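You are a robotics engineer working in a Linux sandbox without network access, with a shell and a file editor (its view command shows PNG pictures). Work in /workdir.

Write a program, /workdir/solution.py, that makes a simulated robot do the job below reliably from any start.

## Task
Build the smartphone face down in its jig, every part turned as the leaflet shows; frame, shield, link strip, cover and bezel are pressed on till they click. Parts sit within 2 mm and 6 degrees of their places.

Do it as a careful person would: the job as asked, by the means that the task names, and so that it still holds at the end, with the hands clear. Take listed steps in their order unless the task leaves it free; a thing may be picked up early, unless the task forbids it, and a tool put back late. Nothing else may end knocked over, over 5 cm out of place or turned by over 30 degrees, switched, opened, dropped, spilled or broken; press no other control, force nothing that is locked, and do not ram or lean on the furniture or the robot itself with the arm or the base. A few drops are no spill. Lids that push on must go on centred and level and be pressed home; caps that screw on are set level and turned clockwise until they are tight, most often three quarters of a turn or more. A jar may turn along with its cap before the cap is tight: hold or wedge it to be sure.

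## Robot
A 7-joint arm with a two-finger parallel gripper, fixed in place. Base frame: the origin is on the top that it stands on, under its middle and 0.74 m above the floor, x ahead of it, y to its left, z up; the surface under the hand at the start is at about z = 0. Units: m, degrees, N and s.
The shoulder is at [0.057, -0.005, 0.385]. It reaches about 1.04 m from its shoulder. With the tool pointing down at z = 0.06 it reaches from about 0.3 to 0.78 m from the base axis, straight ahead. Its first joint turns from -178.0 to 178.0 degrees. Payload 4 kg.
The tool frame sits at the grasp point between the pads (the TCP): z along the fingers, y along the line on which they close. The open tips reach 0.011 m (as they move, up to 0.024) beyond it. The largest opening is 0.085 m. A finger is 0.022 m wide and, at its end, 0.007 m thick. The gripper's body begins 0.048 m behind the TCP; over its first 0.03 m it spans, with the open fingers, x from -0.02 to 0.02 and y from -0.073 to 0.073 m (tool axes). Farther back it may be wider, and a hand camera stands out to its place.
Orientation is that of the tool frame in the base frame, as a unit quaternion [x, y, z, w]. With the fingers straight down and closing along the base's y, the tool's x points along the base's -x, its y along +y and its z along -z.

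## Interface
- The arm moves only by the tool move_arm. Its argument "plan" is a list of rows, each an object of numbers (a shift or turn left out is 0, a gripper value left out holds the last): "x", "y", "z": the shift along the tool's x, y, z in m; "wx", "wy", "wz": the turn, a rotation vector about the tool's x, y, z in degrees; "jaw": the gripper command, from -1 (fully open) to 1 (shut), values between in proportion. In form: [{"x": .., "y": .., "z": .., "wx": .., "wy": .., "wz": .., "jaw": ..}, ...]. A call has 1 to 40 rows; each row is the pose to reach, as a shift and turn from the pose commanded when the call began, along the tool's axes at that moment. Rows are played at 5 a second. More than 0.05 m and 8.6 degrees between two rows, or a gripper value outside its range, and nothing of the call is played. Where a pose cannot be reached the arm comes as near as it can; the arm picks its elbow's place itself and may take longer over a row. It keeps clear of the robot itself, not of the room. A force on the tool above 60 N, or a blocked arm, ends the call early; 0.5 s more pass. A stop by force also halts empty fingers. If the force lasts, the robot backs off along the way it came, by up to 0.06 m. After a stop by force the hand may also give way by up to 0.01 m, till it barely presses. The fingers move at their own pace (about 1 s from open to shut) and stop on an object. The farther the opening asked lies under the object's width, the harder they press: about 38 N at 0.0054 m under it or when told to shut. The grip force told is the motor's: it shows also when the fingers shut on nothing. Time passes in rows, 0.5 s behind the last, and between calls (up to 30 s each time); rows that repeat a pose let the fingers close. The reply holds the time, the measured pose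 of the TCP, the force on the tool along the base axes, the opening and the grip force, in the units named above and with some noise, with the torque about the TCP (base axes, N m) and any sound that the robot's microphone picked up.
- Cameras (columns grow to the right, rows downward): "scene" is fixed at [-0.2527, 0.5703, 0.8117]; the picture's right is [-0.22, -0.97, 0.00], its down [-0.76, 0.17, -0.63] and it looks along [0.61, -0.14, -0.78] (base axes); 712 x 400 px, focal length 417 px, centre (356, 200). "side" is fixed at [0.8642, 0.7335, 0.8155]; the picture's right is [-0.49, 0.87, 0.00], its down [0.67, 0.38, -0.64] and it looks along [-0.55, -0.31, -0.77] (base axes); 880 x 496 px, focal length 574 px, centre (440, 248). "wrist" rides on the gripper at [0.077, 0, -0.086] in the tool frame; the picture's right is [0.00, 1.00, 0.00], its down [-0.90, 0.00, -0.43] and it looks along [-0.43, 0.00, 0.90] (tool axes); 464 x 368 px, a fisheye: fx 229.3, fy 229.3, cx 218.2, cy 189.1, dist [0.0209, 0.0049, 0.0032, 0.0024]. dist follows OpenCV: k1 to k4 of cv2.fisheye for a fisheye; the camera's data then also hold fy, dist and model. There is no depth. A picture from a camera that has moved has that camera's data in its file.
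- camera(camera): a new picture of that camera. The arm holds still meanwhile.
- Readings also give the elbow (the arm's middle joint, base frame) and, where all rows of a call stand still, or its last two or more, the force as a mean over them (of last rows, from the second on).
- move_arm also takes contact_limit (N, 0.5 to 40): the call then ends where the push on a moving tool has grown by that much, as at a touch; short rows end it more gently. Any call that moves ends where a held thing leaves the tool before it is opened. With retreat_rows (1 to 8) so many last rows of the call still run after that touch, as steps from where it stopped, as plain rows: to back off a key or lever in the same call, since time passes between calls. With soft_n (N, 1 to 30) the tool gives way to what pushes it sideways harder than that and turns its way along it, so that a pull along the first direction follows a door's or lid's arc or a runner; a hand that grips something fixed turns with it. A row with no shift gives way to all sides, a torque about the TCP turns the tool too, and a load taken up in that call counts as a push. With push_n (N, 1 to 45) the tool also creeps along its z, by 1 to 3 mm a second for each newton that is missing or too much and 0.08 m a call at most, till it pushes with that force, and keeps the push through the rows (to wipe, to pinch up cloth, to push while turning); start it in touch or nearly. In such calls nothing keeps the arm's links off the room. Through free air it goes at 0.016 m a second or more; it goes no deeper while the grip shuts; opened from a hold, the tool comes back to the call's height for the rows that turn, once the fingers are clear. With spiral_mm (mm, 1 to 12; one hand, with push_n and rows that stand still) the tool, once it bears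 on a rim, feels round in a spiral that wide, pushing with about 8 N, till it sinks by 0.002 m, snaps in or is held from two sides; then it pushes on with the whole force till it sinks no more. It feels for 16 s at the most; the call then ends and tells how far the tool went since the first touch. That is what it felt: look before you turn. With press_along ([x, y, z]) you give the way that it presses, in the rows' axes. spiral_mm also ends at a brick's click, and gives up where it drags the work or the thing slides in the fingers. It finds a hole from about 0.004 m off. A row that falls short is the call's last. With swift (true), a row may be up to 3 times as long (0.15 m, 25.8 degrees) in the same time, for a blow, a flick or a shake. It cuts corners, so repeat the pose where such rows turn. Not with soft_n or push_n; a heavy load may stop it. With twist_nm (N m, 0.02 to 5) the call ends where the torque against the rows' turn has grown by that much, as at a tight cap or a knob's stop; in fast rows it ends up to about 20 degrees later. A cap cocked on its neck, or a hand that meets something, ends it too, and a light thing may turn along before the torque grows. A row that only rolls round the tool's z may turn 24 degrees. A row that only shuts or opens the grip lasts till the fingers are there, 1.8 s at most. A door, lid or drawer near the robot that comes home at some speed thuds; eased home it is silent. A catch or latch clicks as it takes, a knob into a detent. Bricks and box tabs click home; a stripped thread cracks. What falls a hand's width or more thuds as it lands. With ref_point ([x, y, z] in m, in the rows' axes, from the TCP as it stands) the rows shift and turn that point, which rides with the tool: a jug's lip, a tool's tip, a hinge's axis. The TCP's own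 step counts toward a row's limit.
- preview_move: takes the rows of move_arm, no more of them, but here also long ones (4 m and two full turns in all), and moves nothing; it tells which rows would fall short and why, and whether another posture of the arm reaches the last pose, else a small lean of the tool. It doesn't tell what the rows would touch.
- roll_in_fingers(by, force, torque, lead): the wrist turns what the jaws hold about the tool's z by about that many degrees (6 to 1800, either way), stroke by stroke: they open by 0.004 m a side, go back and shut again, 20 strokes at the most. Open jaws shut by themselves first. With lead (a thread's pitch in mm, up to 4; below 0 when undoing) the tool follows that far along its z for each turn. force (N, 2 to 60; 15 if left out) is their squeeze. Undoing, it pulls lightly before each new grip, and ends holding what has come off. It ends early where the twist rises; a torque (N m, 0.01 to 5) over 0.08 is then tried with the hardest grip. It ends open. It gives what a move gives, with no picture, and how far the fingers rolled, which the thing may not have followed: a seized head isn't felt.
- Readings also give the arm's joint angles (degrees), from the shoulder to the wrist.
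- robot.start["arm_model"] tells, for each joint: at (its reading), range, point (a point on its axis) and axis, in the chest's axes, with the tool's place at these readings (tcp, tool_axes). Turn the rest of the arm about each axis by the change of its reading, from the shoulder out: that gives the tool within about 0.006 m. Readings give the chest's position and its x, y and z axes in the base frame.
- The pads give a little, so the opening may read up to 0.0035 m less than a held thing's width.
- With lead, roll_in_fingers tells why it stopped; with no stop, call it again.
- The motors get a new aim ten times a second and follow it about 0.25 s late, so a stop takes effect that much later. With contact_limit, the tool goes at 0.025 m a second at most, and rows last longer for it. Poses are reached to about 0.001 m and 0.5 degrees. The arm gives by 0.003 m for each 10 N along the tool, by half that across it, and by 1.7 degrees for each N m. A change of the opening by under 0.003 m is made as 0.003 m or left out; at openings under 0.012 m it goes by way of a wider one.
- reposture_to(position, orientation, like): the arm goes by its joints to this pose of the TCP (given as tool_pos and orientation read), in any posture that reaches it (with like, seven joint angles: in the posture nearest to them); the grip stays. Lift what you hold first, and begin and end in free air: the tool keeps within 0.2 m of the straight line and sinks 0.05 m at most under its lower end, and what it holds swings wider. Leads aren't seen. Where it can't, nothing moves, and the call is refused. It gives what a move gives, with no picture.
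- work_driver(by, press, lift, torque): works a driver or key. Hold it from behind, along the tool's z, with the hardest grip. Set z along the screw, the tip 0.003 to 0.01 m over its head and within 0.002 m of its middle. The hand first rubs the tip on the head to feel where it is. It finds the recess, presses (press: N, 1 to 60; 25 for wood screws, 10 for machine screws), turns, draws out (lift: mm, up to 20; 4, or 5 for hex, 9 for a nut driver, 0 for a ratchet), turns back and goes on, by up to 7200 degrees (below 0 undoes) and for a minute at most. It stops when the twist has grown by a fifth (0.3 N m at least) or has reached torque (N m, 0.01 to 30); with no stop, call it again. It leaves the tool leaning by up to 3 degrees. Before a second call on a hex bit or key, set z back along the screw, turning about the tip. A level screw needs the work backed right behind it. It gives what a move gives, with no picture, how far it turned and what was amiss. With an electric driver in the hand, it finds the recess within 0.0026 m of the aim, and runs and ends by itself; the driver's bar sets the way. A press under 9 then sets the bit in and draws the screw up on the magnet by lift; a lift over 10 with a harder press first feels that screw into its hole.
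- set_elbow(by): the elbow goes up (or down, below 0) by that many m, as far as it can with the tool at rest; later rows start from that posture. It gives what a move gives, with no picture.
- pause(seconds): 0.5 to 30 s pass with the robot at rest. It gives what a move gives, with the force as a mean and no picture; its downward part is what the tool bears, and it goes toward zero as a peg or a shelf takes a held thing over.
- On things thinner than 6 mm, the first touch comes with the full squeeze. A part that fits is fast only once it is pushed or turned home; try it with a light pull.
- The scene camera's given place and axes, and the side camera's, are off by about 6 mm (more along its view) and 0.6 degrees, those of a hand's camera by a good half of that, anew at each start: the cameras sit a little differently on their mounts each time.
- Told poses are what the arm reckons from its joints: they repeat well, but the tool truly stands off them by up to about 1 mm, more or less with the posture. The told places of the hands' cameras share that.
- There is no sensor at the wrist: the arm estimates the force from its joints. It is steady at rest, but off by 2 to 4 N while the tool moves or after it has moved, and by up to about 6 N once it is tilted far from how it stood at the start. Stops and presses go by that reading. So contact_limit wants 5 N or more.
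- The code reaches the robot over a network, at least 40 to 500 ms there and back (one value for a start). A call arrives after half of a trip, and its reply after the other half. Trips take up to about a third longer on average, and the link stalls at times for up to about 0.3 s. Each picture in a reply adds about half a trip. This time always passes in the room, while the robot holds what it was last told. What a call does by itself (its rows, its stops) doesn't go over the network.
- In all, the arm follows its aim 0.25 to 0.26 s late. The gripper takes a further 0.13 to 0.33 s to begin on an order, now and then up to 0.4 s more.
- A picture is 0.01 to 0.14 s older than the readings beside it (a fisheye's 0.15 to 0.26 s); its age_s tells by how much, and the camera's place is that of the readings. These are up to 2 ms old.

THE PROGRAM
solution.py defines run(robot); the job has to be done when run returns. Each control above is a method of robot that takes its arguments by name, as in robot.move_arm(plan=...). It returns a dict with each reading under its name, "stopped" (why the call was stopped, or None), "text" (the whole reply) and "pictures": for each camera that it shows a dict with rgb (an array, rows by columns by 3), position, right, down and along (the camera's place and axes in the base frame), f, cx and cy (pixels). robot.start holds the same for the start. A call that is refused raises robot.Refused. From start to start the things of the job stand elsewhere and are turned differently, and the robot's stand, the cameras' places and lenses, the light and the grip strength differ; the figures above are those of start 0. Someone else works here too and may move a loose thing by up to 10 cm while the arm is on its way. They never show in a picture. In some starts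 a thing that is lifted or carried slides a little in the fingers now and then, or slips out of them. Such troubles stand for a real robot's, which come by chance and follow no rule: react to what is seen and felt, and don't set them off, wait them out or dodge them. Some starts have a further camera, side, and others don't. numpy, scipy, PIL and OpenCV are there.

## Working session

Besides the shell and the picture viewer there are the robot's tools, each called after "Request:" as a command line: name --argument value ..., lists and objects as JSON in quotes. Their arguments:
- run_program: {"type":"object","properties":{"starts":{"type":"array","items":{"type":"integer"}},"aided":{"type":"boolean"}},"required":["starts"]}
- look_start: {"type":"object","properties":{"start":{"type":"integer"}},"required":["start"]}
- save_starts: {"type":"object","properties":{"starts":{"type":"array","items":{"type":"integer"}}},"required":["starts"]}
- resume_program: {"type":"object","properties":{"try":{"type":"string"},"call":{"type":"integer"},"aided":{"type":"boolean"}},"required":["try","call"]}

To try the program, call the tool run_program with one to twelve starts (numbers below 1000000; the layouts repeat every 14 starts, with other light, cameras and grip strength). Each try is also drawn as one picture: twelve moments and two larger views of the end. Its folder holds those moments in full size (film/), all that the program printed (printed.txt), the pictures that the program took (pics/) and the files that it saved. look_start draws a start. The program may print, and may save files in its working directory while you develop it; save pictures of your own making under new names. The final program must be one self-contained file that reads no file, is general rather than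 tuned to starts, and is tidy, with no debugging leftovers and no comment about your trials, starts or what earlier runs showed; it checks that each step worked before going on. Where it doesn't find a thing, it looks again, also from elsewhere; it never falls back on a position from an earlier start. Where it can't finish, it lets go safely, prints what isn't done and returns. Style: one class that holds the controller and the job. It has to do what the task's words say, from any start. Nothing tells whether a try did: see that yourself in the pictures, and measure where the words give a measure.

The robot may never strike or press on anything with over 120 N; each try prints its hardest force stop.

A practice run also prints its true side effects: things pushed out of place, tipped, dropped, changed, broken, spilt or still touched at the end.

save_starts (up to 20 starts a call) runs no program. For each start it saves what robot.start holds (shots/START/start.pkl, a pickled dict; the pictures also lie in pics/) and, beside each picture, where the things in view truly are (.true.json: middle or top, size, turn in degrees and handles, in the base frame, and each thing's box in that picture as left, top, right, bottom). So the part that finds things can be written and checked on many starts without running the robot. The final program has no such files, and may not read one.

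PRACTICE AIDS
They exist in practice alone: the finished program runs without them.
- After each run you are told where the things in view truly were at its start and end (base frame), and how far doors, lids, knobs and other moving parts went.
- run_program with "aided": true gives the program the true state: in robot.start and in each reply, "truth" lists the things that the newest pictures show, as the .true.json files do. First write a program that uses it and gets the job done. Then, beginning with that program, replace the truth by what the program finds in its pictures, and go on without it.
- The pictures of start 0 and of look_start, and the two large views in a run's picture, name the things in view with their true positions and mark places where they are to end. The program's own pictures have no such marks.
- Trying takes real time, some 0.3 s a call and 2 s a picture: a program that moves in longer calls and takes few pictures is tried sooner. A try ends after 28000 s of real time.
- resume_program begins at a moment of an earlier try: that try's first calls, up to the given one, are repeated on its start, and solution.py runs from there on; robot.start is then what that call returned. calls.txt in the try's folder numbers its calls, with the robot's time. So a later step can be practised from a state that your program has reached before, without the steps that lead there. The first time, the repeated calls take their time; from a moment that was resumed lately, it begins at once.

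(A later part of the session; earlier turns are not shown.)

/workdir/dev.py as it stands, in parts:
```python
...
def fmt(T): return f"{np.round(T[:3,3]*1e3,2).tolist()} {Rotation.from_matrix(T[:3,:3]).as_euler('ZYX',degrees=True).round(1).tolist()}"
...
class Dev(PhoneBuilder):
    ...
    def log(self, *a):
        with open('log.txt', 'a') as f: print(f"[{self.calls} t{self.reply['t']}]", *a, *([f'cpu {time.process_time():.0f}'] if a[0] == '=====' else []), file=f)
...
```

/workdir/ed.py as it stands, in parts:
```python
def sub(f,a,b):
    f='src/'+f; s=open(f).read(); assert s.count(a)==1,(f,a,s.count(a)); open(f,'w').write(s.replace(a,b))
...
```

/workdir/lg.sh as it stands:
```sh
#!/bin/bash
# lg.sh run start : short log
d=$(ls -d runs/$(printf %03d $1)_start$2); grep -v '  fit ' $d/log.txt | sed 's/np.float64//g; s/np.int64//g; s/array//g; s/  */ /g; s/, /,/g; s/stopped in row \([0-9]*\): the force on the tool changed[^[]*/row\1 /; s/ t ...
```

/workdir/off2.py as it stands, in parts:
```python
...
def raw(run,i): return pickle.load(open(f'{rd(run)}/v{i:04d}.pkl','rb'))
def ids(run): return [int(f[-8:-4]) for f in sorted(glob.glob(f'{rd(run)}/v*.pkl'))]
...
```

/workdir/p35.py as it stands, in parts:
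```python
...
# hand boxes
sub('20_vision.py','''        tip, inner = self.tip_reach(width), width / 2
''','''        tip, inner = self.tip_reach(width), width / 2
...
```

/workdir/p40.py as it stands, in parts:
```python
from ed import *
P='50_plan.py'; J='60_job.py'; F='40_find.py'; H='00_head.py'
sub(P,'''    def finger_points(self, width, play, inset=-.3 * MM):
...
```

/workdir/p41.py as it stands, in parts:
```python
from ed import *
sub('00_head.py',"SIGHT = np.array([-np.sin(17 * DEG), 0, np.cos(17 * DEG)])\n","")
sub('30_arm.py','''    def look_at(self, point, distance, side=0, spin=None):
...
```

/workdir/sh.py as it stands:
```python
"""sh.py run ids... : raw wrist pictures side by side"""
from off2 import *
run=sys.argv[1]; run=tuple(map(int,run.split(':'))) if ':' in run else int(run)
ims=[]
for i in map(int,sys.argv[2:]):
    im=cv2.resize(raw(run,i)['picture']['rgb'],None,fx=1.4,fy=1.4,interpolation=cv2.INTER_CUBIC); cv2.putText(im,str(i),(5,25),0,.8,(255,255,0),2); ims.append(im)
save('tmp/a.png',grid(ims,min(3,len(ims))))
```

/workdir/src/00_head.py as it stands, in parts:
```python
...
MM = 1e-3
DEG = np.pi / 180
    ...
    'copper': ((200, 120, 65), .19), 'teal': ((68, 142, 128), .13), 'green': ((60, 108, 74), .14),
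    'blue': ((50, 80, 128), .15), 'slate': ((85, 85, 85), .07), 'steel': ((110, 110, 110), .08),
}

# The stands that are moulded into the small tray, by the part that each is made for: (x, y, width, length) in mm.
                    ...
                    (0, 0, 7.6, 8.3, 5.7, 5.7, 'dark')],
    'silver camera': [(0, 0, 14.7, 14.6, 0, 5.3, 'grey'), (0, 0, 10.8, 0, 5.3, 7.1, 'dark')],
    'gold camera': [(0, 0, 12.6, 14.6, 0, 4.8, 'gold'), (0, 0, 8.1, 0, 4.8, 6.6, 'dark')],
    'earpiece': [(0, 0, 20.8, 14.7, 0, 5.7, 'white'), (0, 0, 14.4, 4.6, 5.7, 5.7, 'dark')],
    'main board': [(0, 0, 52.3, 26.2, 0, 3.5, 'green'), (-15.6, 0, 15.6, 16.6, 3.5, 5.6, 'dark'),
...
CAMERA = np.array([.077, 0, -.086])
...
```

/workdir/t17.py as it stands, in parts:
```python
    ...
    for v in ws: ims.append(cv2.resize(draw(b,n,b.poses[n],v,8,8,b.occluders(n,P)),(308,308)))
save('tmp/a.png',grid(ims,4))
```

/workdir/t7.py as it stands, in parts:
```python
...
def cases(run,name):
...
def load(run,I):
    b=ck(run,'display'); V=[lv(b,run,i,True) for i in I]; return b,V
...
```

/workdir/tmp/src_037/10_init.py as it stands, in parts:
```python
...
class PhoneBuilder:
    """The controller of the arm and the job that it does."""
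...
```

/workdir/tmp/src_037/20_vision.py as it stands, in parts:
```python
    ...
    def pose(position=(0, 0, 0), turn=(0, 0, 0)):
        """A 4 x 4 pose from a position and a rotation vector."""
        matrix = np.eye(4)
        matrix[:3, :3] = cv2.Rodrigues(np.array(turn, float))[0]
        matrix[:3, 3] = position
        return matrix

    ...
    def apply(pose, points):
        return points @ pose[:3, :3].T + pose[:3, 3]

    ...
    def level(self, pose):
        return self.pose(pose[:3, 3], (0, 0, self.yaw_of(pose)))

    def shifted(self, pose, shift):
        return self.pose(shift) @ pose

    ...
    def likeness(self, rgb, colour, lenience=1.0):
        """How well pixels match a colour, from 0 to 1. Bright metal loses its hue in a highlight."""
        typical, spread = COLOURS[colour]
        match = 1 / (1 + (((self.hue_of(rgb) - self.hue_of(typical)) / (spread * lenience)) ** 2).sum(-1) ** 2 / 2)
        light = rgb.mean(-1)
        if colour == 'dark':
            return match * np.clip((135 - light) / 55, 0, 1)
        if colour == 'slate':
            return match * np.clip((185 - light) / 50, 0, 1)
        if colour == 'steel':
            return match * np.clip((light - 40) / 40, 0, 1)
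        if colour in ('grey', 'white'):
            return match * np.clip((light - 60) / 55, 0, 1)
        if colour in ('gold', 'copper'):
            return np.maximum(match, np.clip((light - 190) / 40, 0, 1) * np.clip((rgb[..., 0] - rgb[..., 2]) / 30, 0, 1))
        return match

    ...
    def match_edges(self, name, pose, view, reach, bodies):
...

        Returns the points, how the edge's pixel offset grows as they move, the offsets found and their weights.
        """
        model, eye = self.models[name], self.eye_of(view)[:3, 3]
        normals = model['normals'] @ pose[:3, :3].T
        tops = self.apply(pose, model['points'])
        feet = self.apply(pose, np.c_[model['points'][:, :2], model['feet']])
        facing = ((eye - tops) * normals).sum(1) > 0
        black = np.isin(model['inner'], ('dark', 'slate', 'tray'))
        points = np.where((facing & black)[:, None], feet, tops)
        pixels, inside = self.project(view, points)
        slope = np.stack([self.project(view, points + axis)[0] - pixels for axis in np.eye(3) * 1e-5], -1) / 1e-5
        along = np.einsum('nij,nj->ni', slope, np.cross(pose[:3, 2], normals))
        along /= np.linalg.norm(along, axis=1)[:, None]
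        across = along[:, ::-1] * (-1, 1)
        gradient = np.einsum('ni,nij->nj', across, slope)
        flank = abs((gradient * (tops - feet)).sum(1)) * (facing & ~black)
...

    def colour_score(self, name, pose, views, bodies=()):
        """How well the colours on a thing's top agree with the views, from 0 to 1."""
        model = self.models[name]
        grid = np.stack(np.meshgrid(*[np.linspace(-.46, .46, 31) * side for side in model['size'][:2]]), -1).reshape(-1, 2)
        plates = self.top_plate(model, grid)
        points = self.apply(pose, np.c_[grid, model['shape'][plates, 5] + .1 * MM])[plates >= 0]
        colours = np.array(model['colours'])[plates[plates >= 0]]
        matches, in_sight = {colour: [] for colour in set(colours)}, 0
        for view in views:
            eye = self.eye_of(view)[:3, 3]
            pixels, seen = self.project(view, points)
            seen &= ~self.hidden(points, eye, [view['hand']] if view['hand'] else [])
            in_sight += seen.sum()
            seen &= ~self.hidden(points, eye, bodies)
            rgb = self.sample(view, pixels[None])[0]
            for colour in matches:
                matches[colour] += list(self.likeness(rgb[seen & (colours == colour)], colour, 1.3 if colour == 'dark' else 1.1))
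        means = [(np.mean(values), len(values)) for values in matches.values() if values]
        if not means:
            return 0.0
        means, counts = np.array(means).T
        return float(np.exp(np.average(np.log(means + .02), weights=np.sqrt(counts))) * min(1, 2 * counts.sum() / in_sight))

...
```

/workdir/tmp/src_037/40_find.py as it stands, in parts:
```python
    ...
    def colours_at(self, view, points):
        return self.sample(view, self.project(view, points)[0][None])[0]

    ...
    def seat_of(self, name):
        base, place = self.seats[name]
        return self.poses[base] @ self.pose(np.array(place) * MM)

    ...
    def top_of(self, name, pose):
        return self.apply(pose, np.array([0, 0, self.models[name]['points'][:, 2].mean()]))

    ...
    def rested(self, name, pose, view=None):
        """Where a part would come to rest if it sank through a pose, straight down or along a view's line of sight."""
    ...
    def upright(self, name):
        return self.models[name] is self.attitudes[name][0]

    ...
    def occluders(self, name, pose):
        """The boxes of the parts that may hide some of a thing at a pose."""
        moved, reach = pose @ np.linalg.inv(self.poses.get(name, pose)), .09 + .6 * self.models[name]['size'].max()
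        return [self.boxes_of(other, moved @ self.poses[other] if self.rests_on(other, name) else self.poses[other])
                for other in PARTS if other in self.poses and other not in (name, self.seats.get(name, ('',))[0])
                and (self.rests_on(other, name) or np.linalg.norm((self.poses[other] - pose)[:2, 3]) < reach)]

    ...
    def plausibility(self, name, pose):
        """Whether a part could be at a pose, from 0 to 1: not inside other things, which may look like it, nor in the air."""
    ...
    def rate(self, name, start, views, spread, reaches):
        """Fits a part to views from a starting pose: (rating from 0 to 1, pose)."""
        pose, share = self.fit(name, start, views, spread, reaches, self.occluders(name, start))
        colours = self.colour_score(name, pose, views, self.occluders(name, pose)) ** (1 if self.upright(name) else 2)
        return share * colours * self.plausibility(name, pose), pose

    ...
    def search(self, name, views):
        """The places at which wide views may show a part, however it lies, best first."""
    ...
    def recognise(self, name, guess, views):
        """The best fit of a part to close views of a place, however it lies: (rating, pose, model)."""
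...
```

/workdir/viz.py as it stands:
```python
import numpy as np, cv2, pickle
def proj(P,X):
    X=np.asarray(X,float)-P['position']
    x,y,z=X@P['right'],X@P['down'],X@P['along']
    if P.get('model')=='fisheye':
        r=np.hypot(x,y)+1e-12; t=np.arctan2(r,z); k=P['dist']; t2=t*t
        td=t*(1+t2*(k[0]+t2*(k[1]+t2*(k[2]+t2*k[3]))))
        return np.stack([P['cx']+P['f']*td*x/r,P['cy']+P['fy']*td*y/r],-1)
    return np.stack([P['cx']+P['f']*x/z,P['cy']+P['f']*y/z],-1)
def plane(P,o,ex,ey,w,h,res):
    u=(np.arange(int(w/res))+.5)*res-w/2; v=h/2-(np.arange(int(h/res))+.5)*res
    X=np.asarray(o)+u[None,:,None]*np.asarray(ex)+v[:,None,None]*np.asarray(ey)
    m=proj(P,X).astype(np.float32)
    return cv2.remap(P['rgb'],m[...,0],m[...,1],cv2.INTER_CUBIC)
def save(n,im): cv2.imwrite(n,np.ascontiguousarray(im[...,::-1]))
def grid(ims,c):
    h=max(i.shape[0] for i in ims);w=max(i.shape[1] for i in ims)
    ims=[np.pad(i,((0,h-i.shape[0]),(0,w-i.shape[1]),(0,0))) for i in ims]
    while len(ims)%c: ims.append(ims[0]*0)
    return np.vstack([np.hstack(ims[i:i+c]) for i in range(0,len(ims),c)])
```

```bash
cd /workdir && nproc && cp -r src tmp/src_040 && cat > p42.py <<'E'
from ed import *
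sub('00_head.py',"'steel': ((110, 110, 110), .08),\n","'steel': ((110, 110, 110), .08),\n    'lens': ((60, 61, 61), .11),\n")
sub('00_head.py',"(0, 0, 12.6, 14.6, 0, 4.8, 'gold'), (0, 0, 8.1, 0, 4.8, 6.6, 'dark')","(0, 0, 12.6, 14.6, 0, 4.6, 'gold'), (0, 0, 8.1, 0, 4.6, 6.4, 'lens')")
sub('00_head.py',"(0, 0, 14.7, 14.6, 0, 5.3, 'grey'), (0, 0, 10.8, 0, 5.3, 7.1, 'dark')","(0, 0, 14.7, 14.6, 0, 5.2, 'grey'), (0, 0, 10.8, 0, 5.2, 7, 'dark')")
sub('00_head.py',"(0, 0, 20.8, 14.7, 0, 5.7, 'white'), (0, 0, 14.4, 4.6, 5.7, 5.7, 'dark')","(0, 0, 20.8, 14.7, 0, 5.6, 'white'), (0, 0, 14.4, 4.6, 5.6, 5.6, 'dark')")
sub('20_vision.py',"('dark', 'slate', 'tray'))","('dark', 'lens', 'slate', 'tray'))")
sub('20_vision.py','''        if colour == 'slate':
            return''','''        if colour in ('lens', 'slate'):
            return''')
sub('20_vision.py','''        if colour in ('gold', 'copper'):
            return np.maximum(match,''','''        if colour in ('gold', 'copper', 'orange', 'yellow'):
            match = match * np.clip((light - 45) / 40, 0, 1)
        if colour in ('gold', 'copper'):
            return np.maximum(match,''')
sub('20_vision.py','''    def colour_score(self, name, pose, views, bodies=()):
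        """How well the colours on a thing's top agree with the views, from 0 to 1."""''','''    def colour_score(self, name, pose, views, bodies=(), extent=.92):
        """How well the colours on a thing's top, or on a middle share of it, agree with the views, from 0 to 1."""''')
sub('20_vision.py',"np.linspace(-.46, .46, 31) * side","np.linspace(-.5, .5, 31) * extent * side")
sub('40_find.py','''        colours = self.colour_score(name, pose, views, self.occluders(name, pose)) ** (1 if self.upright(name) else 2)
        return share * colours * self.plausibility(name, pose), pose''','''        for extent in (.92,) if self.upright(name) else (.92, .55):
            share *= self.colour_score(name, pose, views, self.occluders(name, pose), extent)
        return share * self.plausibility(name, pose), pose''')
E
python3 p42.py; cat > bench.py <<'E'
"""bench.py RUNS names-regex : recognise again; writes tmp/bench.pkl"""
import os; os.environ['OMP_NUM_THREADS']=os.environ['OPENBLAS_NUM_THREADS']='1'
from t7 import *
import multiprocessing as mp, warnings
warnings.simplefilter('ignore'); cv2.setNumThreads(1)
PhoneBuilder.log=lambda *a:None
SIGHT=np.array([-np.sin(17*DEG),0,np.cos(17*DEG)])
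def job(a):
    run,name,I,r,T,att=a
    b,V=load(run,I); guess=b.poses[name]
    rays=[(b.apply(v['tool'],CAMERA), v['tool'][:3,:3]@b.pose(turn=(s*DEG,0,0))[:3,:3]@SIGHT) for v,s in zip(V,(-17,17))]
    A=sum(np.eye(3)-np.outer(d,d) for _,d in rays); pt=np.linalg.solve(A,sum((np.eye(3)-np.outer(d,d))@o for o,d in rays))
    if np.linalg.norm((pt-b.top_of(name,guess))[:2])>.008: guess=b.shifted(b.level(guess),(pt-b.top_of(name,b.level(guess)))*(1,1,0)); guess=b.rested(name,guess)
    for v in V: v['middle']=b.top_of(name,guess)
    r2,T2,m=b.recognise(name,guess,V)
    return run,name,I,r,T,att,r2,T2,m['frame'],b.seat_of(name)
if __name__=='__main__':
    jobs=[]
    for d in sorted(sum((glob.glob(f'runs/{int(r):03d}_*') for r in sys.argv[1].split(',')),[])):
        run=(int(d[5:8]),int(d.split('start')[1])); al=ids(run); cnt={}
        for l in open(d+'/log.txt'):
            m=re.match(r'\[(\d+) t[\d.]+\] RATING ([a-z ]+) ([\d.]+) (\[.*?\]) (\[.*?\])(.*)',l)
            if m and re.search(sys.argv[2],m[2]):
                cnt[m[2]]=cnt.get(m[2],0)+1
                if cnt[m[2]]>12: continue
                T=np.eye(4); T[:3,3]=np.array(eval(m[4]))*MM; T[:3,:3]=Rotation.from_euler('ZYX',eval(m[5]),degrees=True).as_matrix()
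                jobs.append((run,m[2],[k for k in al if k<=int(m[1])][-2:],float(m[3]),T,bool(m[6].strip())))
    with mp.Pool(os.cpu_count()) as p: R=p.map(job,jobs,2)
    for name in sorted({r[1] for r in R}):
        Q=[r for r in R if r[1]==name]; good=[r for r in Q if r[3]>.3]
        print(f'{name:15s} n={len(Q)} old {np.mean([r[3] for r in good]):.2f} new {np.mean([r[6] for r in good]):.2f}')
        for run,_,I,r,T,att,r2,T2,F,seat in Q:
            moved=np.linalg.norm((T-T2)[:3,3])>.002 or att!=(F[2,2]<1)
            if max(r,r2)>.2 and (moved or r2<.36<r or r<.2<r2-.1) or att and r>.25:
                near=np.linalg.norm((T2-seat)[:2,3])<.006
                print('   ',run,I,'old',r,'T'*att,fmt(np.linalg.inv(seat)@T if near else T),'new %.2f'%r2,('F' if F[2,2]<-.5 else 'E' if F[2,2]<.5 else ''),fmt(np.linalg.inv(seat)@T2 if near else T2))
E
time python3 bench.py 34,35,37 'gold' 2>&1 | sed 's/, /,/g' | cut -c1-170
```

```text
2
gold camera     n=100 old 0.54 new 0.61
    (34,12) [686,689] old 0.47 T [300.54,384.14,8.77] [178.3,0.0,0.0] new 0.48  [300.56,384.31,11.19] [178.2,-0.0,0.0]
    (34,12) [728,732] old 0.6 T [249.49,321.34,8.5] [177.8,0.0,0.0] new 0.51  [249.49,321.41,10.9] [177.8,0.0,0.0]
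    (34,12) [826,829] old 0.53 T [300.49,385.13,8.31] [177.0,0.0,0.0] new 0.49  [300.51,385.22,10.71] [177.0,-0.0,0.0]
    (34,12) [868,872] old 0.58 T [249.0,320.26,8.66] [177.6,0.0,0.0] new 0.49  [249.03,320.31,11.11] [177.6,-0.0,0.0]
    (34,12) [967,971] old 0.49 T [249.8,324.41,9.06] [-2.5,0.0,0.0] new 0.50  [249.8,324.47,11.46] [177.8,0.0,0.0]
    (34,12) [1087,1090] old 0.5 T [300.3,383.14,8.81] [-2.1,0.0,0.0] new 0.46  [300.31,383.2,11.27] [178.0,0.0,0.0]
    (34,12) [1132,1136] old 0.61 T [249.14,321.24,8.31] [-2.5,0.0,0.0] new 0.49  [249.17,321.34,10.66] [177.6,-0.0,0.0]
    (34,12) [1249,1252] old 0.54 T [299.68,384.7,9.06] [-1.4,0.0,0.0] new 0.48  [299.67,384.8,11.57] [-1.5,-0.0,-0.0]
    (34,12) [1336,1339] old 0.54 T [0.43,0.53,1.86] [0.2,0.0,0.0] new 0.46  [1.24,0.78,2.09] [178.4,9.4,-4.4]
    (35,16) [457,460] old 0.62  [-2.05,-1.06,-0.31] [3.2,14.3,-4.8] new 0.66  [-0.02,-1.17,0.6] [1.4,-4.1,-6.6]
    (35,19) [419,422] old 0.48  [2.02,-0.86,3.11] [-0.7,-6.6,-4.7] new 0.66  [0.71,0.42,0.95] [0.3,-0.0,-0.0]
    (35,19) [435,438] old 0.46  [0.83,-2.24,3.28] [-2.5,-4.2,-8.7] new 0.61  [-0.28,-0.99,0.83] [-2.5,-1.6,-6.1]
    (35,21) [620,623] old 0.48  [2.82,-1.96,2.43] [-0.4,-5.2,-6.4] new 0.64  [1.6,-0.63,0.46] [-179.9,0.0,0.0]
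    (35,28) [407,410] old 0.49  [2.37,-1.0,2.31] [-0.3,0.0,0.0] new 0.68  [1.66,-0.14,0.55] [-0.3,-0.0,-0.0]
    (35,28) [424,427] old 0.45  [0.15,-1.6,2.4] [-2.9,-3.9,-8.9] new 0.66  [-0.76,-0.04,-0.13] [179.3,0.0,0.0]
    (37,112) [419,422] old 0.46  [1.81,-1.13,2.11] [-0.1,-6.0,-4.7] new 0.64  [0.8,-0.29,0.58] [-0.3,-2.5,-4.8]
    (37,114) [499,502] old 0.31 T [0.51,-0.34,-0.09] [-89.7,0.0,0.0] new 0.50  [0.27,-0.45,-0.04] [-0.1,-0.0,0.0]
    (37,114) [511,514] old 0.49 T [523.81,-165.12,26.37] [46.4,0.0,0.0] new 0.31 F [554.99,-121.8,29.15] [134.7,0.0,-0.0]
    (37,114) [538,541] old 0.51 T [702.88,-249.88,7.66] [-121.3,0.0,0.0] new 0.78 E [703.05,-249.58,8.63] [-121.3,-0.0,0.0]
    (37,117) [411,414] old 0.48  [2.39,-2.06,3.67] [-0.8,-8.1,-7.5] new 0.62  [1.27,-0.93,1.43] [-0.5,-4.4,-5.3]
    (37,118) [408,411] old 0.47  [2.65,-1.08,2.77] [-2.0,-6.0,-5.9] new 0.63  [1.58,0.15,0.73] [179.1,0.0,0.0]
    (37,118) [425,428] old 0.45  [0.45,-0.91,2.3] [-0.1,-8.0,-3.6] new 0.62  [-0.92,0.24,-0.02] [0.4,-0.0,-0.0]
    (37,123) [531,534] old 0.49  [1.99,-1.88,2.64] [-1.5,-6.0,-5.8] new 0.65  [0.81,-0.43,0.36] [-0.8,-0.0,-0.0]
    (37,123) [548,551] old 0.38  [-0.38,-2.42,3.99] [-3.0,0.0,0.0] new 0.60  [-0.74,-0.83,0.43] [-1.5,-0.0,-0.0]
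    (37,124) [369,372] old 0.46  [2.09,-1.62,1.68] [-2.4,-4.0,-7.9] new 0.64  [1.2,-0.4,-0.26] [179.5,0.0,0.0]
real	0m15.495s
user	0m29.063s
sys	0m0.619s
```

```bash
cd /workdir && cat > crop.py <<'E'
"""crop.py run:start:id[:id..] ... : crop round the point that the view looks at"""
from off2 import *
ims=[]
for a in sys.argv[1:]:
    r,s,*I=map(int,a.split(':'))
    for k,i in enumerate(I):
        im=raw((r,s),i)['picture']['rgb']; c=(218+(66,-66)[k%2],156); R=int(os.environ.get('R',45))
        im=cv2.resize(im[c[1]-R:c[1]+R,c[0]-R:c[0]+R],(300,300),interpolation=cv2.INTER_CUBIC); cv2.putText(im,f'{r}:{s}:{i}',(5,20),0,.6,(255,255,0),2); ims.append(im)
save('tmp/a.png',grid(ims,4))
E
python3 crop.py 34:12:686:689 34:12:728:732 34:12:1336:1339 37:114:511:514
```

```text
(no output)
```

View /workdir/tmp/a.png

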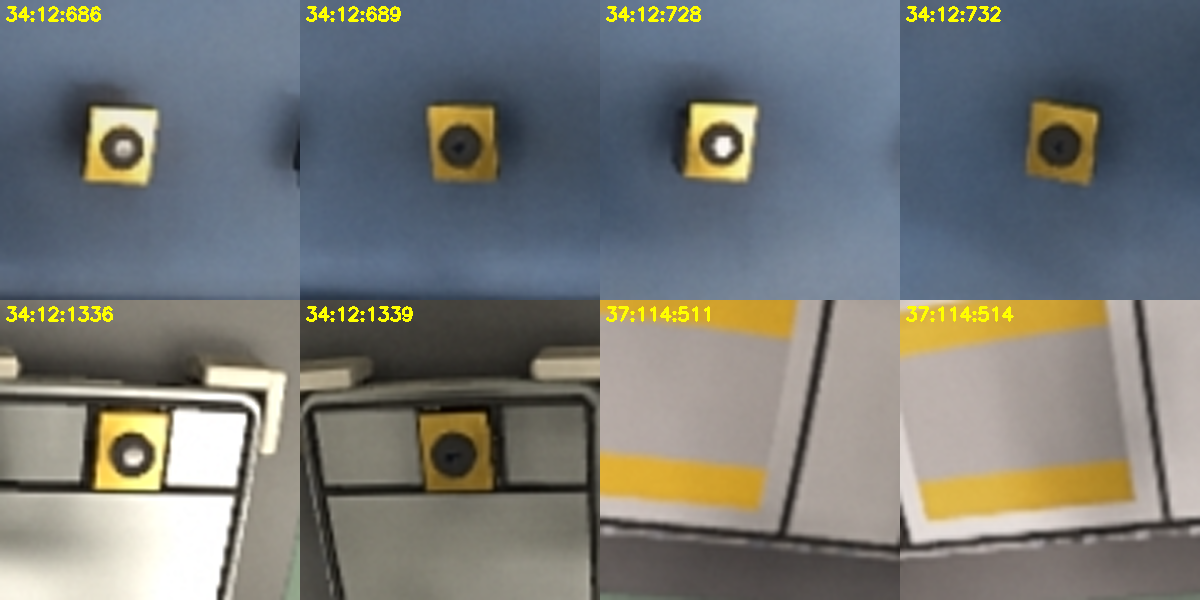

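```bash
cd /workdir && time python3 bench.py 34,35,37 '^[^g]' 2>&1 | sed 's/, /,/g; s/-\?0\.0\]/0]/g' | cut -c1-150 | head -90
```

```text
battery         n=63 old 0.77 new 0.77
bezel           n=75 old 0.55 new 0.55
    (34,0) [506,509] old 0.71 T [193.71,330.52,9.98] [-178.0,0.1,-4.6] new 1.28 E [193.77,328.34,9.82] [-178.8,0.0,0]
    (37,112) [878,881] old 0.08 T [380.63,391.32,21.08] [89.7,0.0,0] new 0.32 E [390.14,393.58,17.47] [178.6,-0.0,0]
    (37,123) [124,127] old 0.38 T [538.33,-13.96,13.57] [135.0,0.0,0] new 0.39 F [538.33,-13.96,13.57] [135.0,-0.0,0]
    (37,123) [145,148] old 0.47 T [538.31,-14.02,13.18] [135.0,0.0,0] new 0.47 F [538.31,-14.02,13.18] [135.0,-0.0,0]
    (37,123) [166,169] old 0.33 T [537.44,-14.08,15.11] [135.0,0.0,0] new 0.33 E [549.32,-40.91,15.37] [139.6,-2.2,-3.9]
charging board  n=123 old 0.54 new 0.59
    (34,12) [374,377] old 0.34 T [630.47,307.38,9.74] [178.1,0.0,0] new 0.33 E [630.46,307.37,9.74] [178.1,0.0,0]
    (34,12) [420,423] old 0.21 T [626.82,308.85,11.19] [178.6,-11.7,-2.4] new 0.18 F [633.57,310.72,18.39] [70.8,-31.4,-40.9]
    (35,17) [797,800] old 0.16  [-0.27,0.93,-0.04] [0.4,0.0,0] new 0.57  [-0.27,0.93,-0.04] [0.4,0.0,0]
    (35,17) [901,904] old 0.15  [-2.81,-6.42,3.29] [-178.4,8.7,-5.4] new 0.42  [-0.82,0.01,0.06] [0.6,0.0,0]
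    (35,17) [939,942] old 0.16  [-1.95,-6.86,2.96] [-174.9,16.2,-2.6] new 0.47  [-0.9,0.19,0.39] [0.8,0.0,0]
    (35,22) [825,828] old 0.15  [-1.53,-5.75,1.86] [-174.2,14.6,-5.8] new 0.55  [-0.69,1.27,0.31] [0.7,0.0,0]
    (35,22) [891,894] old 0.13  [-3.44,-3.95,4.9] [-178.5,0.4,-11.4] new 0.56  [-0.68,1.2,0.16] [0.4,0.0,0]
    (35,25) [826,829] old 0.09 T [-8.98,-7.21,5.62] [-171.2,-16.8,-10.1] new 0.59  [-0.16,-0.61,-0.5] [-0.2,0.0,0]
    (35,28) [824,827] old 0.06 T [8.81,-12.9,6.63] [-2.7,-2.1,-15.1] new 0.62  [-0.23,-0.5,-0.24] [-0.0,0.0,0]
    (35,28) [873,876] old 0.03 T [-6.02,-9.92,4.76] [-179.0,-4.4,14.1] new 0.53  [-0.27,-0.32,-0.21] [0.1,0.0,0]
cover           n=136 old 0.88 new 0.88
display         n=100 old 0.74 new 0.74
earpiece        n=49 old 0.94 new 0.96
    (34,12) [587,590] old 0.74 T [333.76,273.51,11.05] [88.7,0.0,0] new 1.04 E [333.75,273.4,10.91] [89.7,-0.0,0]
    (34,12) [625,628] old 0.92 T [333.53,280.26,10.47] [88.5,0.0,0] new 1.51 F [333.52,280.21,10.87] [88.5,-0.0,0]
frame           n=97 old 0.74 new 0.74
link strip      n=94 old 0.72 new 0.73
loudspeaker     n=51 old 0.76 new 0.78
    (34,12) [208,211] old 0.74 T [628.08,309.61,10.61] [178.4,0.0,0] new 1.22 E [628.09,309.6,10.61] [178.4,-0.0,0]
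    (34,12) [240,243] old 0.91 T [717.03,307.02,11.16] [178.4,0.0,0] new 1.49 F [717.04,307.02,11.16] [178.4,-0.0,0]
main board      n=97 old 0.74 new 0.74
motor           n=52 old 0.79 new 0.79
shield          n=97 old 0.89 new 0.81
    (34,0) [367,370] old 0.55  [484.05,354.16,11.16] [93.9,7.4,-2.9] new 0.49 F [483.64,354.2,10.34] [94.6,0.0,0]
    (35,104) [101,104] old 0.47  [457.49,441.16,12.02] [-123.5,-9.0,-14.2] new 0.07  [472.12,462.97,17.01] [59.9,-0.0,0]
    (35,104) [151,154] old 0.67  [491.63,435.35,13.3] [-118.0,-0.1,14.1] new 0.34 E [495.35,441.11,19.29] [-29.3,0.0,0]
    (35,104) [188,191] old 0.7  [477.09,440.65,15.66] [-119.1,0.0,0] new 0.24 E [472.72,444.04,21.61] [-29.7,-0.0,0]
    (35,104) [216,219] old 0.64  [478.26,442.81,14.81] [-118.7,-1.2,4.6] new 0.27 E [473.37,446.38,20.73] [-29.3,-0.0,0]
    (35,104) [367,370] old 0.55  [440.01,446.16,1.04] [60.6,0.0,0] new 0.11  [440.02,446.18,1.08] [60.7,-0.0,0]
    (37,121) [688,692] old 0.84  [285.89,46.08,7.59] [121.3,18.9,-6.9] new 0.70  [285.57,45.69,10.17] [-146.0,11.1,31.8]
    (37,123) [63,66] old 0.21  [548.19,-237.45,15.61] [78.7,20.6,0.4] new 0.13  [552.71,-234.61,26.5] [166.1,-10.3,-22.2]
    (37,123) [75,78] old 0.23  [545.75,-237.46,12.55] [168.5,0.0,0] new 0.16  [547.83,-237.68,15.39] [78.0,16.6,0]
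silver camera   n=63 old 0.94 new 0.94
    (34,0) [669,673] old 0.46 T [188.58,330.02,11.31] [178.7,-18.5,0] new 0.38 E [188.64,330.29,11.24] [-90.9,1.3,-18.3]
    (34,0) [751,754] old 0.78 T [204.7,330.91,9.83] [0.3,0.0,0] new 0.95 F [204.6,330.91,10.03] [0.3,-0.0,0]
    (34,0) [869,873] old 0.69 T [193.66,327.73,10.41] [-89.8,0.0,0] new 1.13 E [193.66,327.63,10.23] [-89.8,-0.0,0]
    (37,114) [969,972] old 0.43 T [530.44,-133.88,28.25] [44.9,0.0,0] new 0.50 F [530.5,-133.81,28.43] [44.9,-0.0,0]
    (37,114) [991,994] old 0.2  [574.83,-94.62,35.82] [41.8,-17.4,1.1] new 0.26 E [536.03,-110.23,27.72] [134.7,0.0,0]
    (37,114) [1006,1009] old 1.43 T [583.3,-239.24,-0.81] [47.3,0.0,0] new 1.42 F [583.23,-239.32,-0.6] [47.3,0.0,0]
    (37,114) [1029,1032] old 1.39 T [583.3,-239.22,-0.96] [46.9,0.0,0] new 1.38 F [583.38,-239.15,-0.75] [46.9,-0.0,0]
    (37,114) [1050,1053] old 1.38 T [583.19,-239.46,-0.98] [46.8,0.0,0] new 1.37 F [583.27,-239.38,-0.76] [46.8,-0.0,0]
    (37,114) [1071,1074] old 1.39 T [583.84,-238.58,-0.55] [46.8,0.0,0] new 1.37 F [583.92,-238.5,-0.34] [46.9,0.0,0]
    (37,114) [1092,1095] old 1.38 T [583.74,-238.67,-0.7] [46.7,0.0,0] new 1.37 F [583.8,-238.59,-0.5] [46.7,-0.0,0]
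    (37,114) [1113,1116] old 1.38 T [583.66,-238.63,-0.79] [46.6,0.0,0] new 1.36 F [583.73,-238.56,-0.61] [46.6,0.0,0]
    (37,114) [1134,1137] old 1.38 T [583.76,-238.7,-1.14] [46.9,0.0,0] new 1.37 F [583.83,-238.63,-0.94] [46.8,0.0,0]
real	4m46.729s
user	9m17.678s
sys	0m6.294s
```

```bash
cd /workdir && python3 crop.py 35:104:101:104 35:104:367:370 34:0:367:370 37:121:688:692 37:123:63:66 37:112:878:881 && cat > t18.py <<'E'
from t7 import *
PhoneBuilder.log=lambda *a:None
for name in ('shield','gold camera','link strip'):
    L=[]
    for d in sorted(glob.glob('runs/037_*')):
        run=(37,int(d.split('start')[1]))
        for I,r,T in [c for c in cases(run,name) if c[1]>.5][:3]:
            b,V=load(run,I); s=b.models[name]['size']
            P=b.apply(T,np.array([(x*s[0],y*s[1],b.models[name]['shape'][0,5]) for x in (-.35,.35) for y in (-.38,.38)]))
            L+=[np.median(b.colours_at(v,P).mean(1)) for v in V]
    print(name,np.percentile(L,[0,5,25,50,75,100]).round())
E
python3 t18.py
```

```text
shield [ 75.  80.  93. 102. 131. 179.]
gold camera [ 60.  93. 114. 129. 146. 188.]
link strip [102. 108. 125. 137. 149. 168.]
```

View /workdir/tmp/a.png

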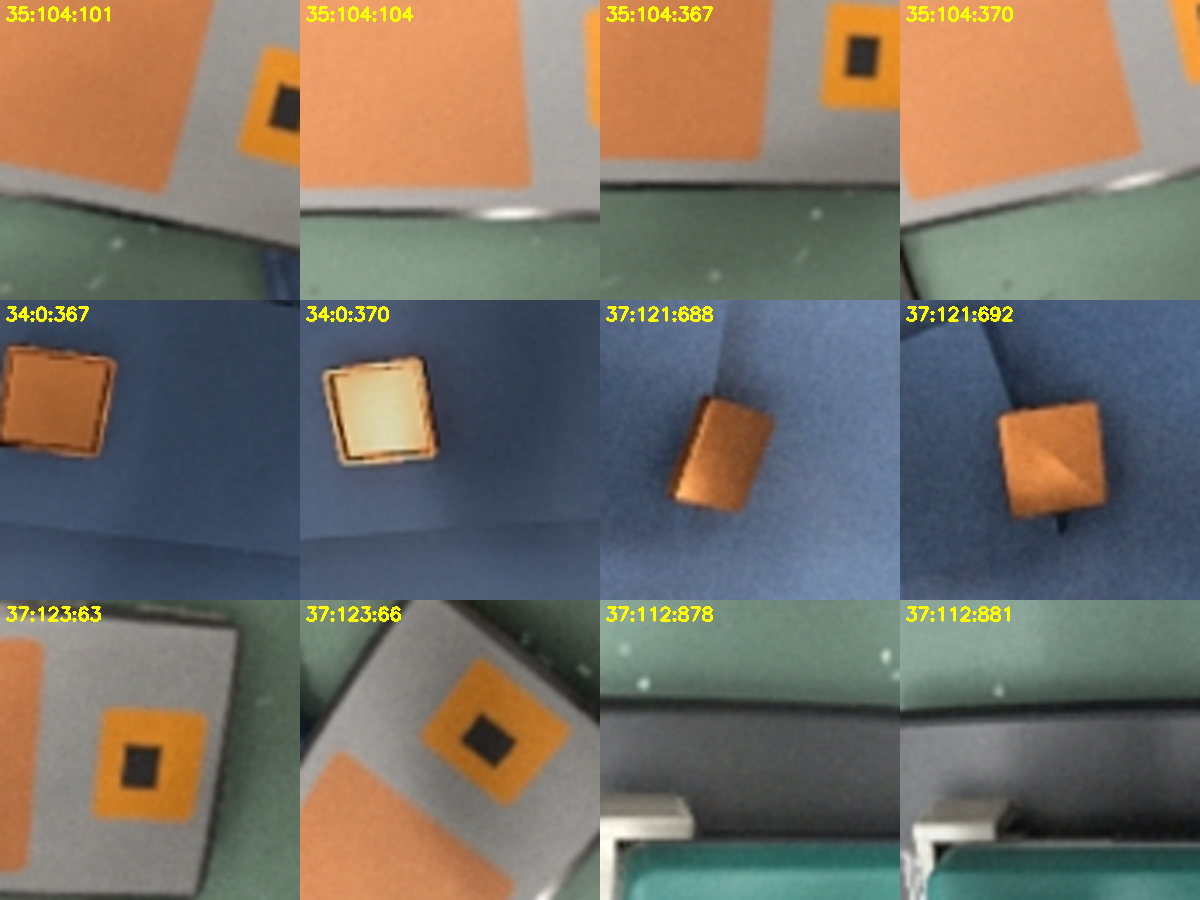

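```bash
cd /workdir && sed -i 's|match = match \* np.clip((light - 45) / 40, 0, 1)|match = match * np.clip((light - 40) / 35, 0, 1)|' src/20_vision.py; echo 123; W=135 ./lg.sh 37 123 | grep -v refused | sed -n 1,22p | grep -vE "last look|at grip|closed|grip \["; echo 112; W=135 ./lg.sh 37 112 | grep -v refused | awk '/===== bezel/{p=1} p' | grep -vE "last look|at grip|closed|grip \[" | head -12
```

```text
123
[31] ! move_arm row18 ["stopped in row 18: the force on the tool changed by as much as was asked; the commanded pose now lies on the ro
[52] ===== display cpu 21
[60] RATING display 0.87 [556.59,-191.98,11.11] [-11.4,-0.0,-0.0] 
[66] hollow [0. 0. 0.01 0. 0.01 0. 0. 0.01]
[66] RATING shield 0.21 [548.19,-237.45,15.61] [78.7,20.6,0.4] 
[78] hollow [0.01 0. 0.01 0. 0.01 0. 0. 0. ]
[78] RATING shield 0.23 [545.75,-237.46,12.55] [168.5,0.0,0.0] 
[101] hollow [0.01 0. 0. 0. 0.01 0. 0. 0. ]
[107] hollow [0. 0. 0. 0.01 0. 0.01 0.01 0. ]
[107] RATING shield 0.21 [547.58,-238.4,14.62] [-101.4,-0.0,-0.0] 
[114] hollow [0. 0. 0. 0. 0. 0. 0. 0.]
[114] RATING shield 0.77 [391.86,123.72,6.54] [32.5,20.3,-2.4] 
[121] RATING display 0.74 [556.61,-191.8,11.12] [-11.4,-0.0,-0.0] 
[127] RATING bezel 0.38 [538.33,-13.96,13.57] [135.0,-0.0,-0.0] [-0.0,-0.0,4.2] [180.0,0.0,180.0]
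[127] carry bezel None hardness 30 shove 1.6
[128] SLIDE bezel [ 7.9 12.8 0. ] 0 [538.32,-13.93,41.7] [135.0,0.0,0.0]
[133] slid [0.74,0.86,-1.4] [-0.0,-0.0,-0.3] [-1.6 1. 5.6]
[142] RATING display 0.7 [556.44,-191.98,11.29] [-11.4,-0.0,-0.0] 
[148] RATING bezel 0.47 [538.31,-14.02,13.18] [135.0,-0.0,0.0] [-0.0,-0.0,4.2] [180.0,0.0,180.0]
[148] carry bezel None hardness 30 shove 2.9
[149] SLIDE bezel [3.9 6.4 0. ] 0 [538.35,-14.05,41.7] [134.9,0.0,0.0]
[154] slid [0.75,0.72,-1.6] [0.1,-0.0,-0.3] [-0.8 -1.7 4.2]
112
[815] ===== bezel cpu 65
[825] RATING bezel 0.78 [178.62,389.5,10.76] [-0.0,-0.0,0.0] 
[825] carry bezel 0.0 hardness 0 shove None
[825] PLAN bezel [178.62,389.44,10.57] [-180.0,0.0,-0.0] hold [0.0,0.0,23.4] [90.0,0.0,0.0] cost 0.0468 width 0.0301 bite 0.0020
[843] above rim 1.6 drop 0.2 [-0.06,-0.05,3.68] [-0.1,0.2,-0.2]
[847] down [0.08,0.25,1.98] [0.1,0.1,0.0] [-0.56 1.46 1.64]
[858] RATING bezel 0.33 [328.64,301.51,35.77] [-179.1,-0.2,11.4] 
[875] RATING bezel 0.35 [328.44,302.38,35.59] [0.9,0.0,-0.0] 
[881] RATING bezel 0.08 [380.63,391.32,21.08] [89.7,-0.0,-0.0] [-0.0,2.1,7.05] [0.0,0.0,90.0]
[905] RATING bezel 0.6 [328.47,302.71,35.94] [0.1,-0.0,0.0] 
[905] MISFIT bezel [-0.36,0.34,1.61] [0.3,0.1,1.3] rise 1.81
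[909] ! move_arm row31 ['heard: snap',"stopped in row 31: the force on the tool changed by as much as was asked; the commanded pose now
```

```bash
cd /workdir && echo 117; W=135 ./lg.sh 37 117 | grep -v refused | awk '/===== link/{p=1} /===== cover/{p=0} p' | grep -vE "last look|at grip|closed|grip \[|above|carry" | head -50
```

```text
117
[627] ===== link strip cpu 59
[638] RATING link strip 0.76 [342.25,150.19,11.22] [137.2,0.0,-0.0] 
[648] SLIDE link strip [-0.2 -5.1 0. ] 0 [342.17,150.12,36.91] [-132.9,0.0,0.0]
[652] ! move_arm row16 ["stopped in row 16: the force on the tool changed by as much as was asked; the commanded pose now lies on the r
[653] slid [0.27,-1.06,-1.4] [0.1,0.0,0.1] [0.7 1.6 2.4]
[664] RATING link strip 0.72 [341.39,147.82,10.75] [137.2,0.0,-0.0] 
[704] SLIDE link strip [22.8 12. 0. ] 0 [341.34,147.8,36.9] [-132.8,0.0,0.0]
[708] ! move_arm row16 ["stopped in row 16: the force on the tool changed by as much as was asked; the commanded pose now lies on the r
[709] slid [-0.06,-0.12,-1.0] [-0.3,-0.0,-0.4] [-2.2 -1.1 4.1]
[720] RATING link strip 0.3 [355.64,154.67,7.91] [136.8,-41.7,0.3] 
[736] RATING link strip 0.14 [355.46,154.76,7.54] [136.8,-41.2,0.2] 
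[760] RATING link strip 0.35 [355.56,154.71,8.0] [136.8,-41.0,0.2] 
[766] RATING link strip 0.04 [585.69,-126.18,41.76] [120.4,10.8,-17.5] 
[806] RATING link strip 0.34 [355.57,154.9,7.62] [136.8,-41.5,0.2] 
[810] SLIDE link strip [-0.2 -5.1 0. ] 0 [356.83,153.64,34.45] [-133.1,0.0,0.0]
[814] ! move_arm row15 ["stopped in row 15: the force on the tool changed by as much as was asked; the commanded pose now lies on the r
[815] slid [1.42,-0.39,-1.3] [-0.1,0.3,0.0] [1.9 2.6 6.4]
[826] RATING link strip 0.79 [358.93,147.31,4.03] [138.2,-0.0,-0.0] 
[830] SLIDE link strip [10.7 -7.2 0. ] 0 [360.12,146.16,31.45] [138.2,10.0,0.0]
[834] ! move_arm row18 ["stopped in row 18: the force on the tool changed by as much as was asked; the commanded pose now lies on the r
[835] slid [-0.52,-0.25,-1.51] [0.1,0.2,0.3] [-0.5 1.9 7.8]
[845] RATING link strip 0.88 [368.19,140.51,4.4] [138.4,-0.0,0.0] 
[847] PLAN link strip [368.25,140.68,3.47] [138.4,-0.0,0.0] hold [-0.0,-38.59,22.28] [-90.0,60.0,-0.0] cost 19.5140 width 0.0100 bite -
[866] set down link strip [344.34,143.8,10.46] [136.9,0.1,0.1] 37.3
[880] RATING link strip 0.73 [344.03,144.16,11.54] [136.9,0.0,0.0] 
[884] PLAN link strip [344.14,144.37,10.47] [137.0,0.0,0.0] hold [0.0,0.0,21.6] [-90.0,0.0,0.0] cost 0.1640 width 0.0100 bite 0.0019
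[906] down [-0.9,-0.06,2.31] [0.2,0.2,0.3] [1.62 0.86 5.12]
[909] down [-0.47,-0.45,2.31] [0.2,0.1,0.4] [ 1.04 -0.43 5.58]
[912] down [-1.74,-0.28,2.81] [0.1,0.3,0.2] [2.3 0.23 4.61]
[915] down [-0.75,-0.16,2.31] [0.2,0.3,0.2] [-0.32 0.57 4.71]
[925] RATING link strip 0.55 [593.79,-95.48,31.86] [138.0,2.2,7.8] 
[925] MISFIT link strip [-0.2,-3.11,-3.55] [1.9,2.6,7.5] rise 1.54
[925] MEND link strip 0
[925] PLAN link strip [593.94,-95.37,31.08] [138.0,2.6,7.5] hold [0.0,10.94,23.17] [-90.0,-10.0,0.0] cost 1.2851 width 0.0100 bite 0.00
[947] down [-0.09,-0.57,0.68] [-0.2,-0.0,0.0] [-0.35 0.42 1.92]
[957] RATING link strip 0.64 [592.01,-97.08,31.66] [-44.4,-0.4,-7.8] 
[957] MISFIT link strip [0.14,-0.88,-3.69] [-0.2,1.9,7.4] rise 1.29
[979] pressed strip 36 [-2.1 -0.1 6.4] [ 2.63 1.4 46.45] 0
[988] RATING link strip 0.88 [591.15,-95.21,31.39] [132.1,-7.1,10.7] 
[988] MISFIT link strip [1.99,-1.62,-3.96] [-4.2,-7.8,10.3] rise 3.42
[988] MEND link strip 1
[988] PLAN link strip [591.2,-94.93,30.87] [131.9,-7.8,10.3] hold [-0.0,-26.62,23.17] [90.0,10.0,0.0] cost 2.1927 width 0.0100 bite 0.0
[1006] down [0.08,-0.21,1.09] [-0.1,0.1,-0.2] [1. 1.23 1.64]
[1016] RATING link strip 0.62 [592.52,-94.33,31.33] [140.3,2.8,10.6] 
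[1016] MISFIT link strip [1.02,-3.65,-3.5] [4.2,3.0,10.4] rise 3.5
[1016] MEND link strip 2
[1016] PLAN link strip [592.47,-94.28,31.12] [140.4,3.0,10.4] hold [0.0,10.94,23.17] [90.0,10.0,0.0] cost 1.1480 width 0.0100 bite 0.00
[1037] down [-1.1,0.43,1.41] [-0.0,0.2,0.1] [0.43 1.02 2.53]
[1047] RATING link strip 0.65 [592.46,-98.26,31.9] [134.0,4.6,8.8] 
[1047] MISFIT link strip [2.82,4.06,-2.92] [7.9,4.7,8.8] rise 3.18
```

```bash
cd /workdir && for r in 35 37; do for d in runs/0${r}_start*; do s=${d##*start}; echo -n "$r:$s "; ./lg.sh $r $s | awk '/===== link/{p=1} /===== main/{p=0} p' | grep -E "PLAN|MISFIT|pressed|SLIDE|TROUBLE|snap" | sed -E 's/.*PLAN.*/P/; s/.*SLIDE.*/S/; s/.*TROUBLE.*/T/; s/.*heard: snap.*/!/; s/.*MISFIT link strip \[([^]]*)\] \[([^,]*),([^,]*),([^]]*)\] rise (.*)/(\1|\2,\3,\4|\5)/; s/.*pressed strip ([0-9]+) .* ([0-9.]+) *\] ([0-9])/p\1:\2/' | sed -E 's/(\.[0-9])[0-9]/\1/g' | tr '\n' ' ' | cut -c1-420; echo; done; done
```

```text
35:104 
35:15 P (0.4,0.1,0.5|0.9,1.3,0.2|0.8) p28:0.7 (0.4,0.1,-1.1|0.9,-2.0,0.4|-0.6) 

35:16 P (2.8,1.2,-4.0|1.3,-1.6,7.7|1.0) P (2.1,2.8,-3.7|3.5,1.9,6.8|0.8) P (0.2,-0.0,1.0|0.1,0.7,-0.5|1.4) ! p30:38.3 (0.1,0.1,-0.5|-0.3,-0.5,0.2|-0.3) 

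35:17 P (0.7,-1.0,2.9|1.1,1.7,-2.5|4.7) P T P (-0.1,0.5,0.9|-0.0,1.6,0.4|1.3) p24:38.5 (0.4,0.2,-1.1|0.4,-0.9,0.7|-0.5) 

35:18 P (0.5,-0.3,1.8|1.2,1.7,-1.1|2.7) p28:9.7 (0.0,0.1,-0.1|0.6,-0.9,0.4|0.1) 

35:19 P (-0.0,0.3,1.4|-0.4,0.8,-0.9|2.1) p28:39.2 (0.1,0.3,-0.5|-0.7,-3.8,-0.1|-0.0) 

35:21 P (0.4,0.3,0.8|0.3,0.5,0.1|1.0) p26:45.1 (0.0,0.0,0.0|-0.6,-5.0,-0.1|0.6) 

35:22 P (0.1,0.1,1.3|0.2,1.5,-0.6|1.9) ! p22:37.0 (0.2,0.1,-0.8|-0.0,-1.1,0.5|-0.4) 

35:24 P T P (0.0,0.0,1.1|0.2,0.5,-0.4|1.4) p26:43.7 (-0.0,0.1,-0.2|-0.0,-2.9,0.1|0.1) 

35:25 P (-0.1,0.3,0.7|-0.4,2.0,0.2|1.0) p26:1.4 (-0.4,0.2,0.1|-1.1,-3.1,-0.3|0.5) 

35:27 P (-0.3,0.0,1.8|-0.5,1.2,-1.2|2.7) p28:1. (-0.0,0.2,-0.3|-0.3,-3.4,0.2|0.1) 

35:28 S P (0.4,-0.0,1.5|1.0,2.2,-0.5|2.0) p26:43.4 (0.4,0.2,-0.9|0.6,-1.4,0.4|-0.5) 

37:112 P (-0.2,0.2,1.4|-0.1,1.0,-0.7|2.0) ! p26:40.1 (0.0,0.2,-0.3|-0.2,-3.0,0.1|0.0) 

37:114 P (-0.1,0.4,1.1|-0.0,1.2,0.4|1.5) ! p26:36.6 (0.2,6.2,-1.0|-0.0,-5.1,0.3|-0.3) P (0.0,0.1,-0.0|0.1,1.2,-0.4|0.4) 

37:116 P (-0.1,-0.4,1.7|-1.4,1.3,-0.6|2.2) p26:38.2 (0.0,0.2,-0.5|-1.6,-2.6,0.3|-0.1) 

37:117 S S S S P P (-0.2,-3.1,-3.5|1.9,2.6,7.5|1.5) P (0.1,-0.8,-3.6|-0.2,1.9,7.4|1.2) p36:46.4 (1.9,-1.6,-3.9|-4.2,-7.8,10.3|3.4) P (1.0,-3.6,-3.5|4.2,3.0,10.4|3.5) P (2.8,4.0,-2.9|7.9,4.7,8.8|3.1) P (0.1,0.4,0.9|-0.3,-0.3,-0.1|1.0) p26:39.4 (-0.4,0.2,0.5|-1.5,-4.8,-0.8|1.5) 

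37:118 P (0.2,0.1,-4.8|0.1,2.2,0.2|-4.5) p30:34.1 P (0.8,0.3,-4.8|3.4,2.3,0.6|-4.2) P (-0.9,0.5,-4.8|-0.3,0.8,0.1|-4.7) p32:43.0 (0.7,0.0,-5.3|-0.4,-5.3,0.3|-4.5) p36:55.2 (3.3,-2.1,-5.5|-0.1,-3.9,0.3|-4.9) P (0.3,-0.0,-5.4|-1.0,0.3,-0.1|-5.2) p36:52.3 (2.3,1.2,-5.9|-1.1,-5.2,0.1|-5.3) P (0.1,0.4,-5.7|-0.8,0.6,-0.6|-5.3) 

37:119 P (0.8,0.5,-0.4|0.9,2.2,1.8|0.9) p24:37.4 (-0.1,0.2,-0.3|-0.8,-2.5,0.1|0.0) 

37:120 P (0.0,0.3,1.0|-1.1,1.1,0.1|1.1) p24:1.2 (0.0,0.2,-0.4|-1.5,-2.9,0.3|0.0) 

37:121 P (-0.2,0.2,1.6|-0.5,1.5,-1.0|2.4) ! p22:41.9 (0.1,0.0,0.1|-0.2,-2.6,-0.5|0.7) 

37:122 P (0.0,-0.1,0.3|0.3,0.7,0.8|0.9) p24:42.8 (-0.1,0.2,-0.5|-0.4,-3.6,0.2|-0.0) 

37:123 P (0.1,0.0,1.9|0.1,1.4,-1.1|2.8) ! p24:39.9 (0.4,0.2,-0.4|0.2,-5.3,0.2|0.2) 

37:124 P (16.0,3.6,-3.0|17.9,2.9,5.5|0.8) P (0.4,0.1,0.7|-0.6,1.4,-0.0|0.9) p28:40.8 (0.3,0.2,-1.1|-0.6,-1.4,0.6|-0.5) 

37:125 S P (0.4,0.1,1.3|0.7,1.6,-0.6|1.9) ! p28:36.9 (0.1,0.2,-0.5|0.4,-2.6,0.2|-0.1) 
```

```bash
cd /workdir && for a in "37 117" "37 125" "35 28"; do W=135 ./lg.sh $a | grep -v refused | awk '/===== link/{p=1} /===== cover/{p=0} p' | grep -E "carry|RATING|PLAN|SLIDE" | head -7; done; python3 sh.py 37:117 638 664 720
```

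```text
[638] RATING link strip 0.76 [342.25,150.19,11.22] [137.2,0.0,-0.0] 
[644] carry link strip 18.6 hardness 17.0 shove 1.2
[648] SLIDE link strip [-0.2 -5.1 0. ] 0 [342.17,150.12,36.91] [-132.9,0.0,0.0]
[664] RATING link strip 0.72 [341.39,147.82,10.75] [137.2,0.0,-0.0] 
[700] carry link strip 9.1 hardness 8.7 shove 2.9
[704] SLIDE link strip [22.8 12. 0. ] 0 [341.34,147.8,36.9] [-132.8,0.0,0.0]
[720] RATING link strip 0.3 [355.64,154.67,7.91] [136.8,-41.7,0.3] 
[637] RATING link strip 0.76 [75.09,358.04,10.83] [-179.9,0.0,-0.0] 
[657] carry link strip 12.4 hardness 12.3 shove 1.6
[661] SLIDE link strip [ 1.1 25.7 0. ] 0 [75.09,358.04,37.3] [-89.9,0.0,0.0]
[677] RATING link strip 0.75 [75.32,379.01,10.9] [0.4,-0.0,0.0] 
[679] carry link strip 0.2 hardness 0 shove None
[679] PLAN link strip [75.32,379.0,10.86] [-179.6,0.0,-0.0] hold [0.0,0.0,21.6] [90.0,0.0,0.0] cost 0.1658 width 0.0100 bite 0.0019
[709] RATING link strip 0.64 [447.37,349.44,36.09] [169.3,0.0,-0.0] 
[675] RATING link strip 0.79 [-7.67,401.35,10.59] [-179.8,-0.0,0.0] 
[681] carry link strip 15.1 hardness 13.3 shove 1.3
[685] SLIDE link strip [4. 3.3 0. ] 0 [-7.66,401.37,37.1] [-89.8,0.0,0.0]
[701] RATING link strip 0.76 [-4.75,404.24,11.1] [0.4,-0.0,0.0] 
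[703] carry link strip 0.2 hardness 0 shove None
[703] PLAN link strip [-4.75,404.15,10.66] [-179.6,0.0,-0.0] hold [0.0,0.0,21.6] [90.0,0.0,0.0] cost 0.1846 width 0.0100 bite 0.0019
[735] RATING link strip 0.69 [338.67,402.7,35.66] [1.3,-0.0,0.0] 
```

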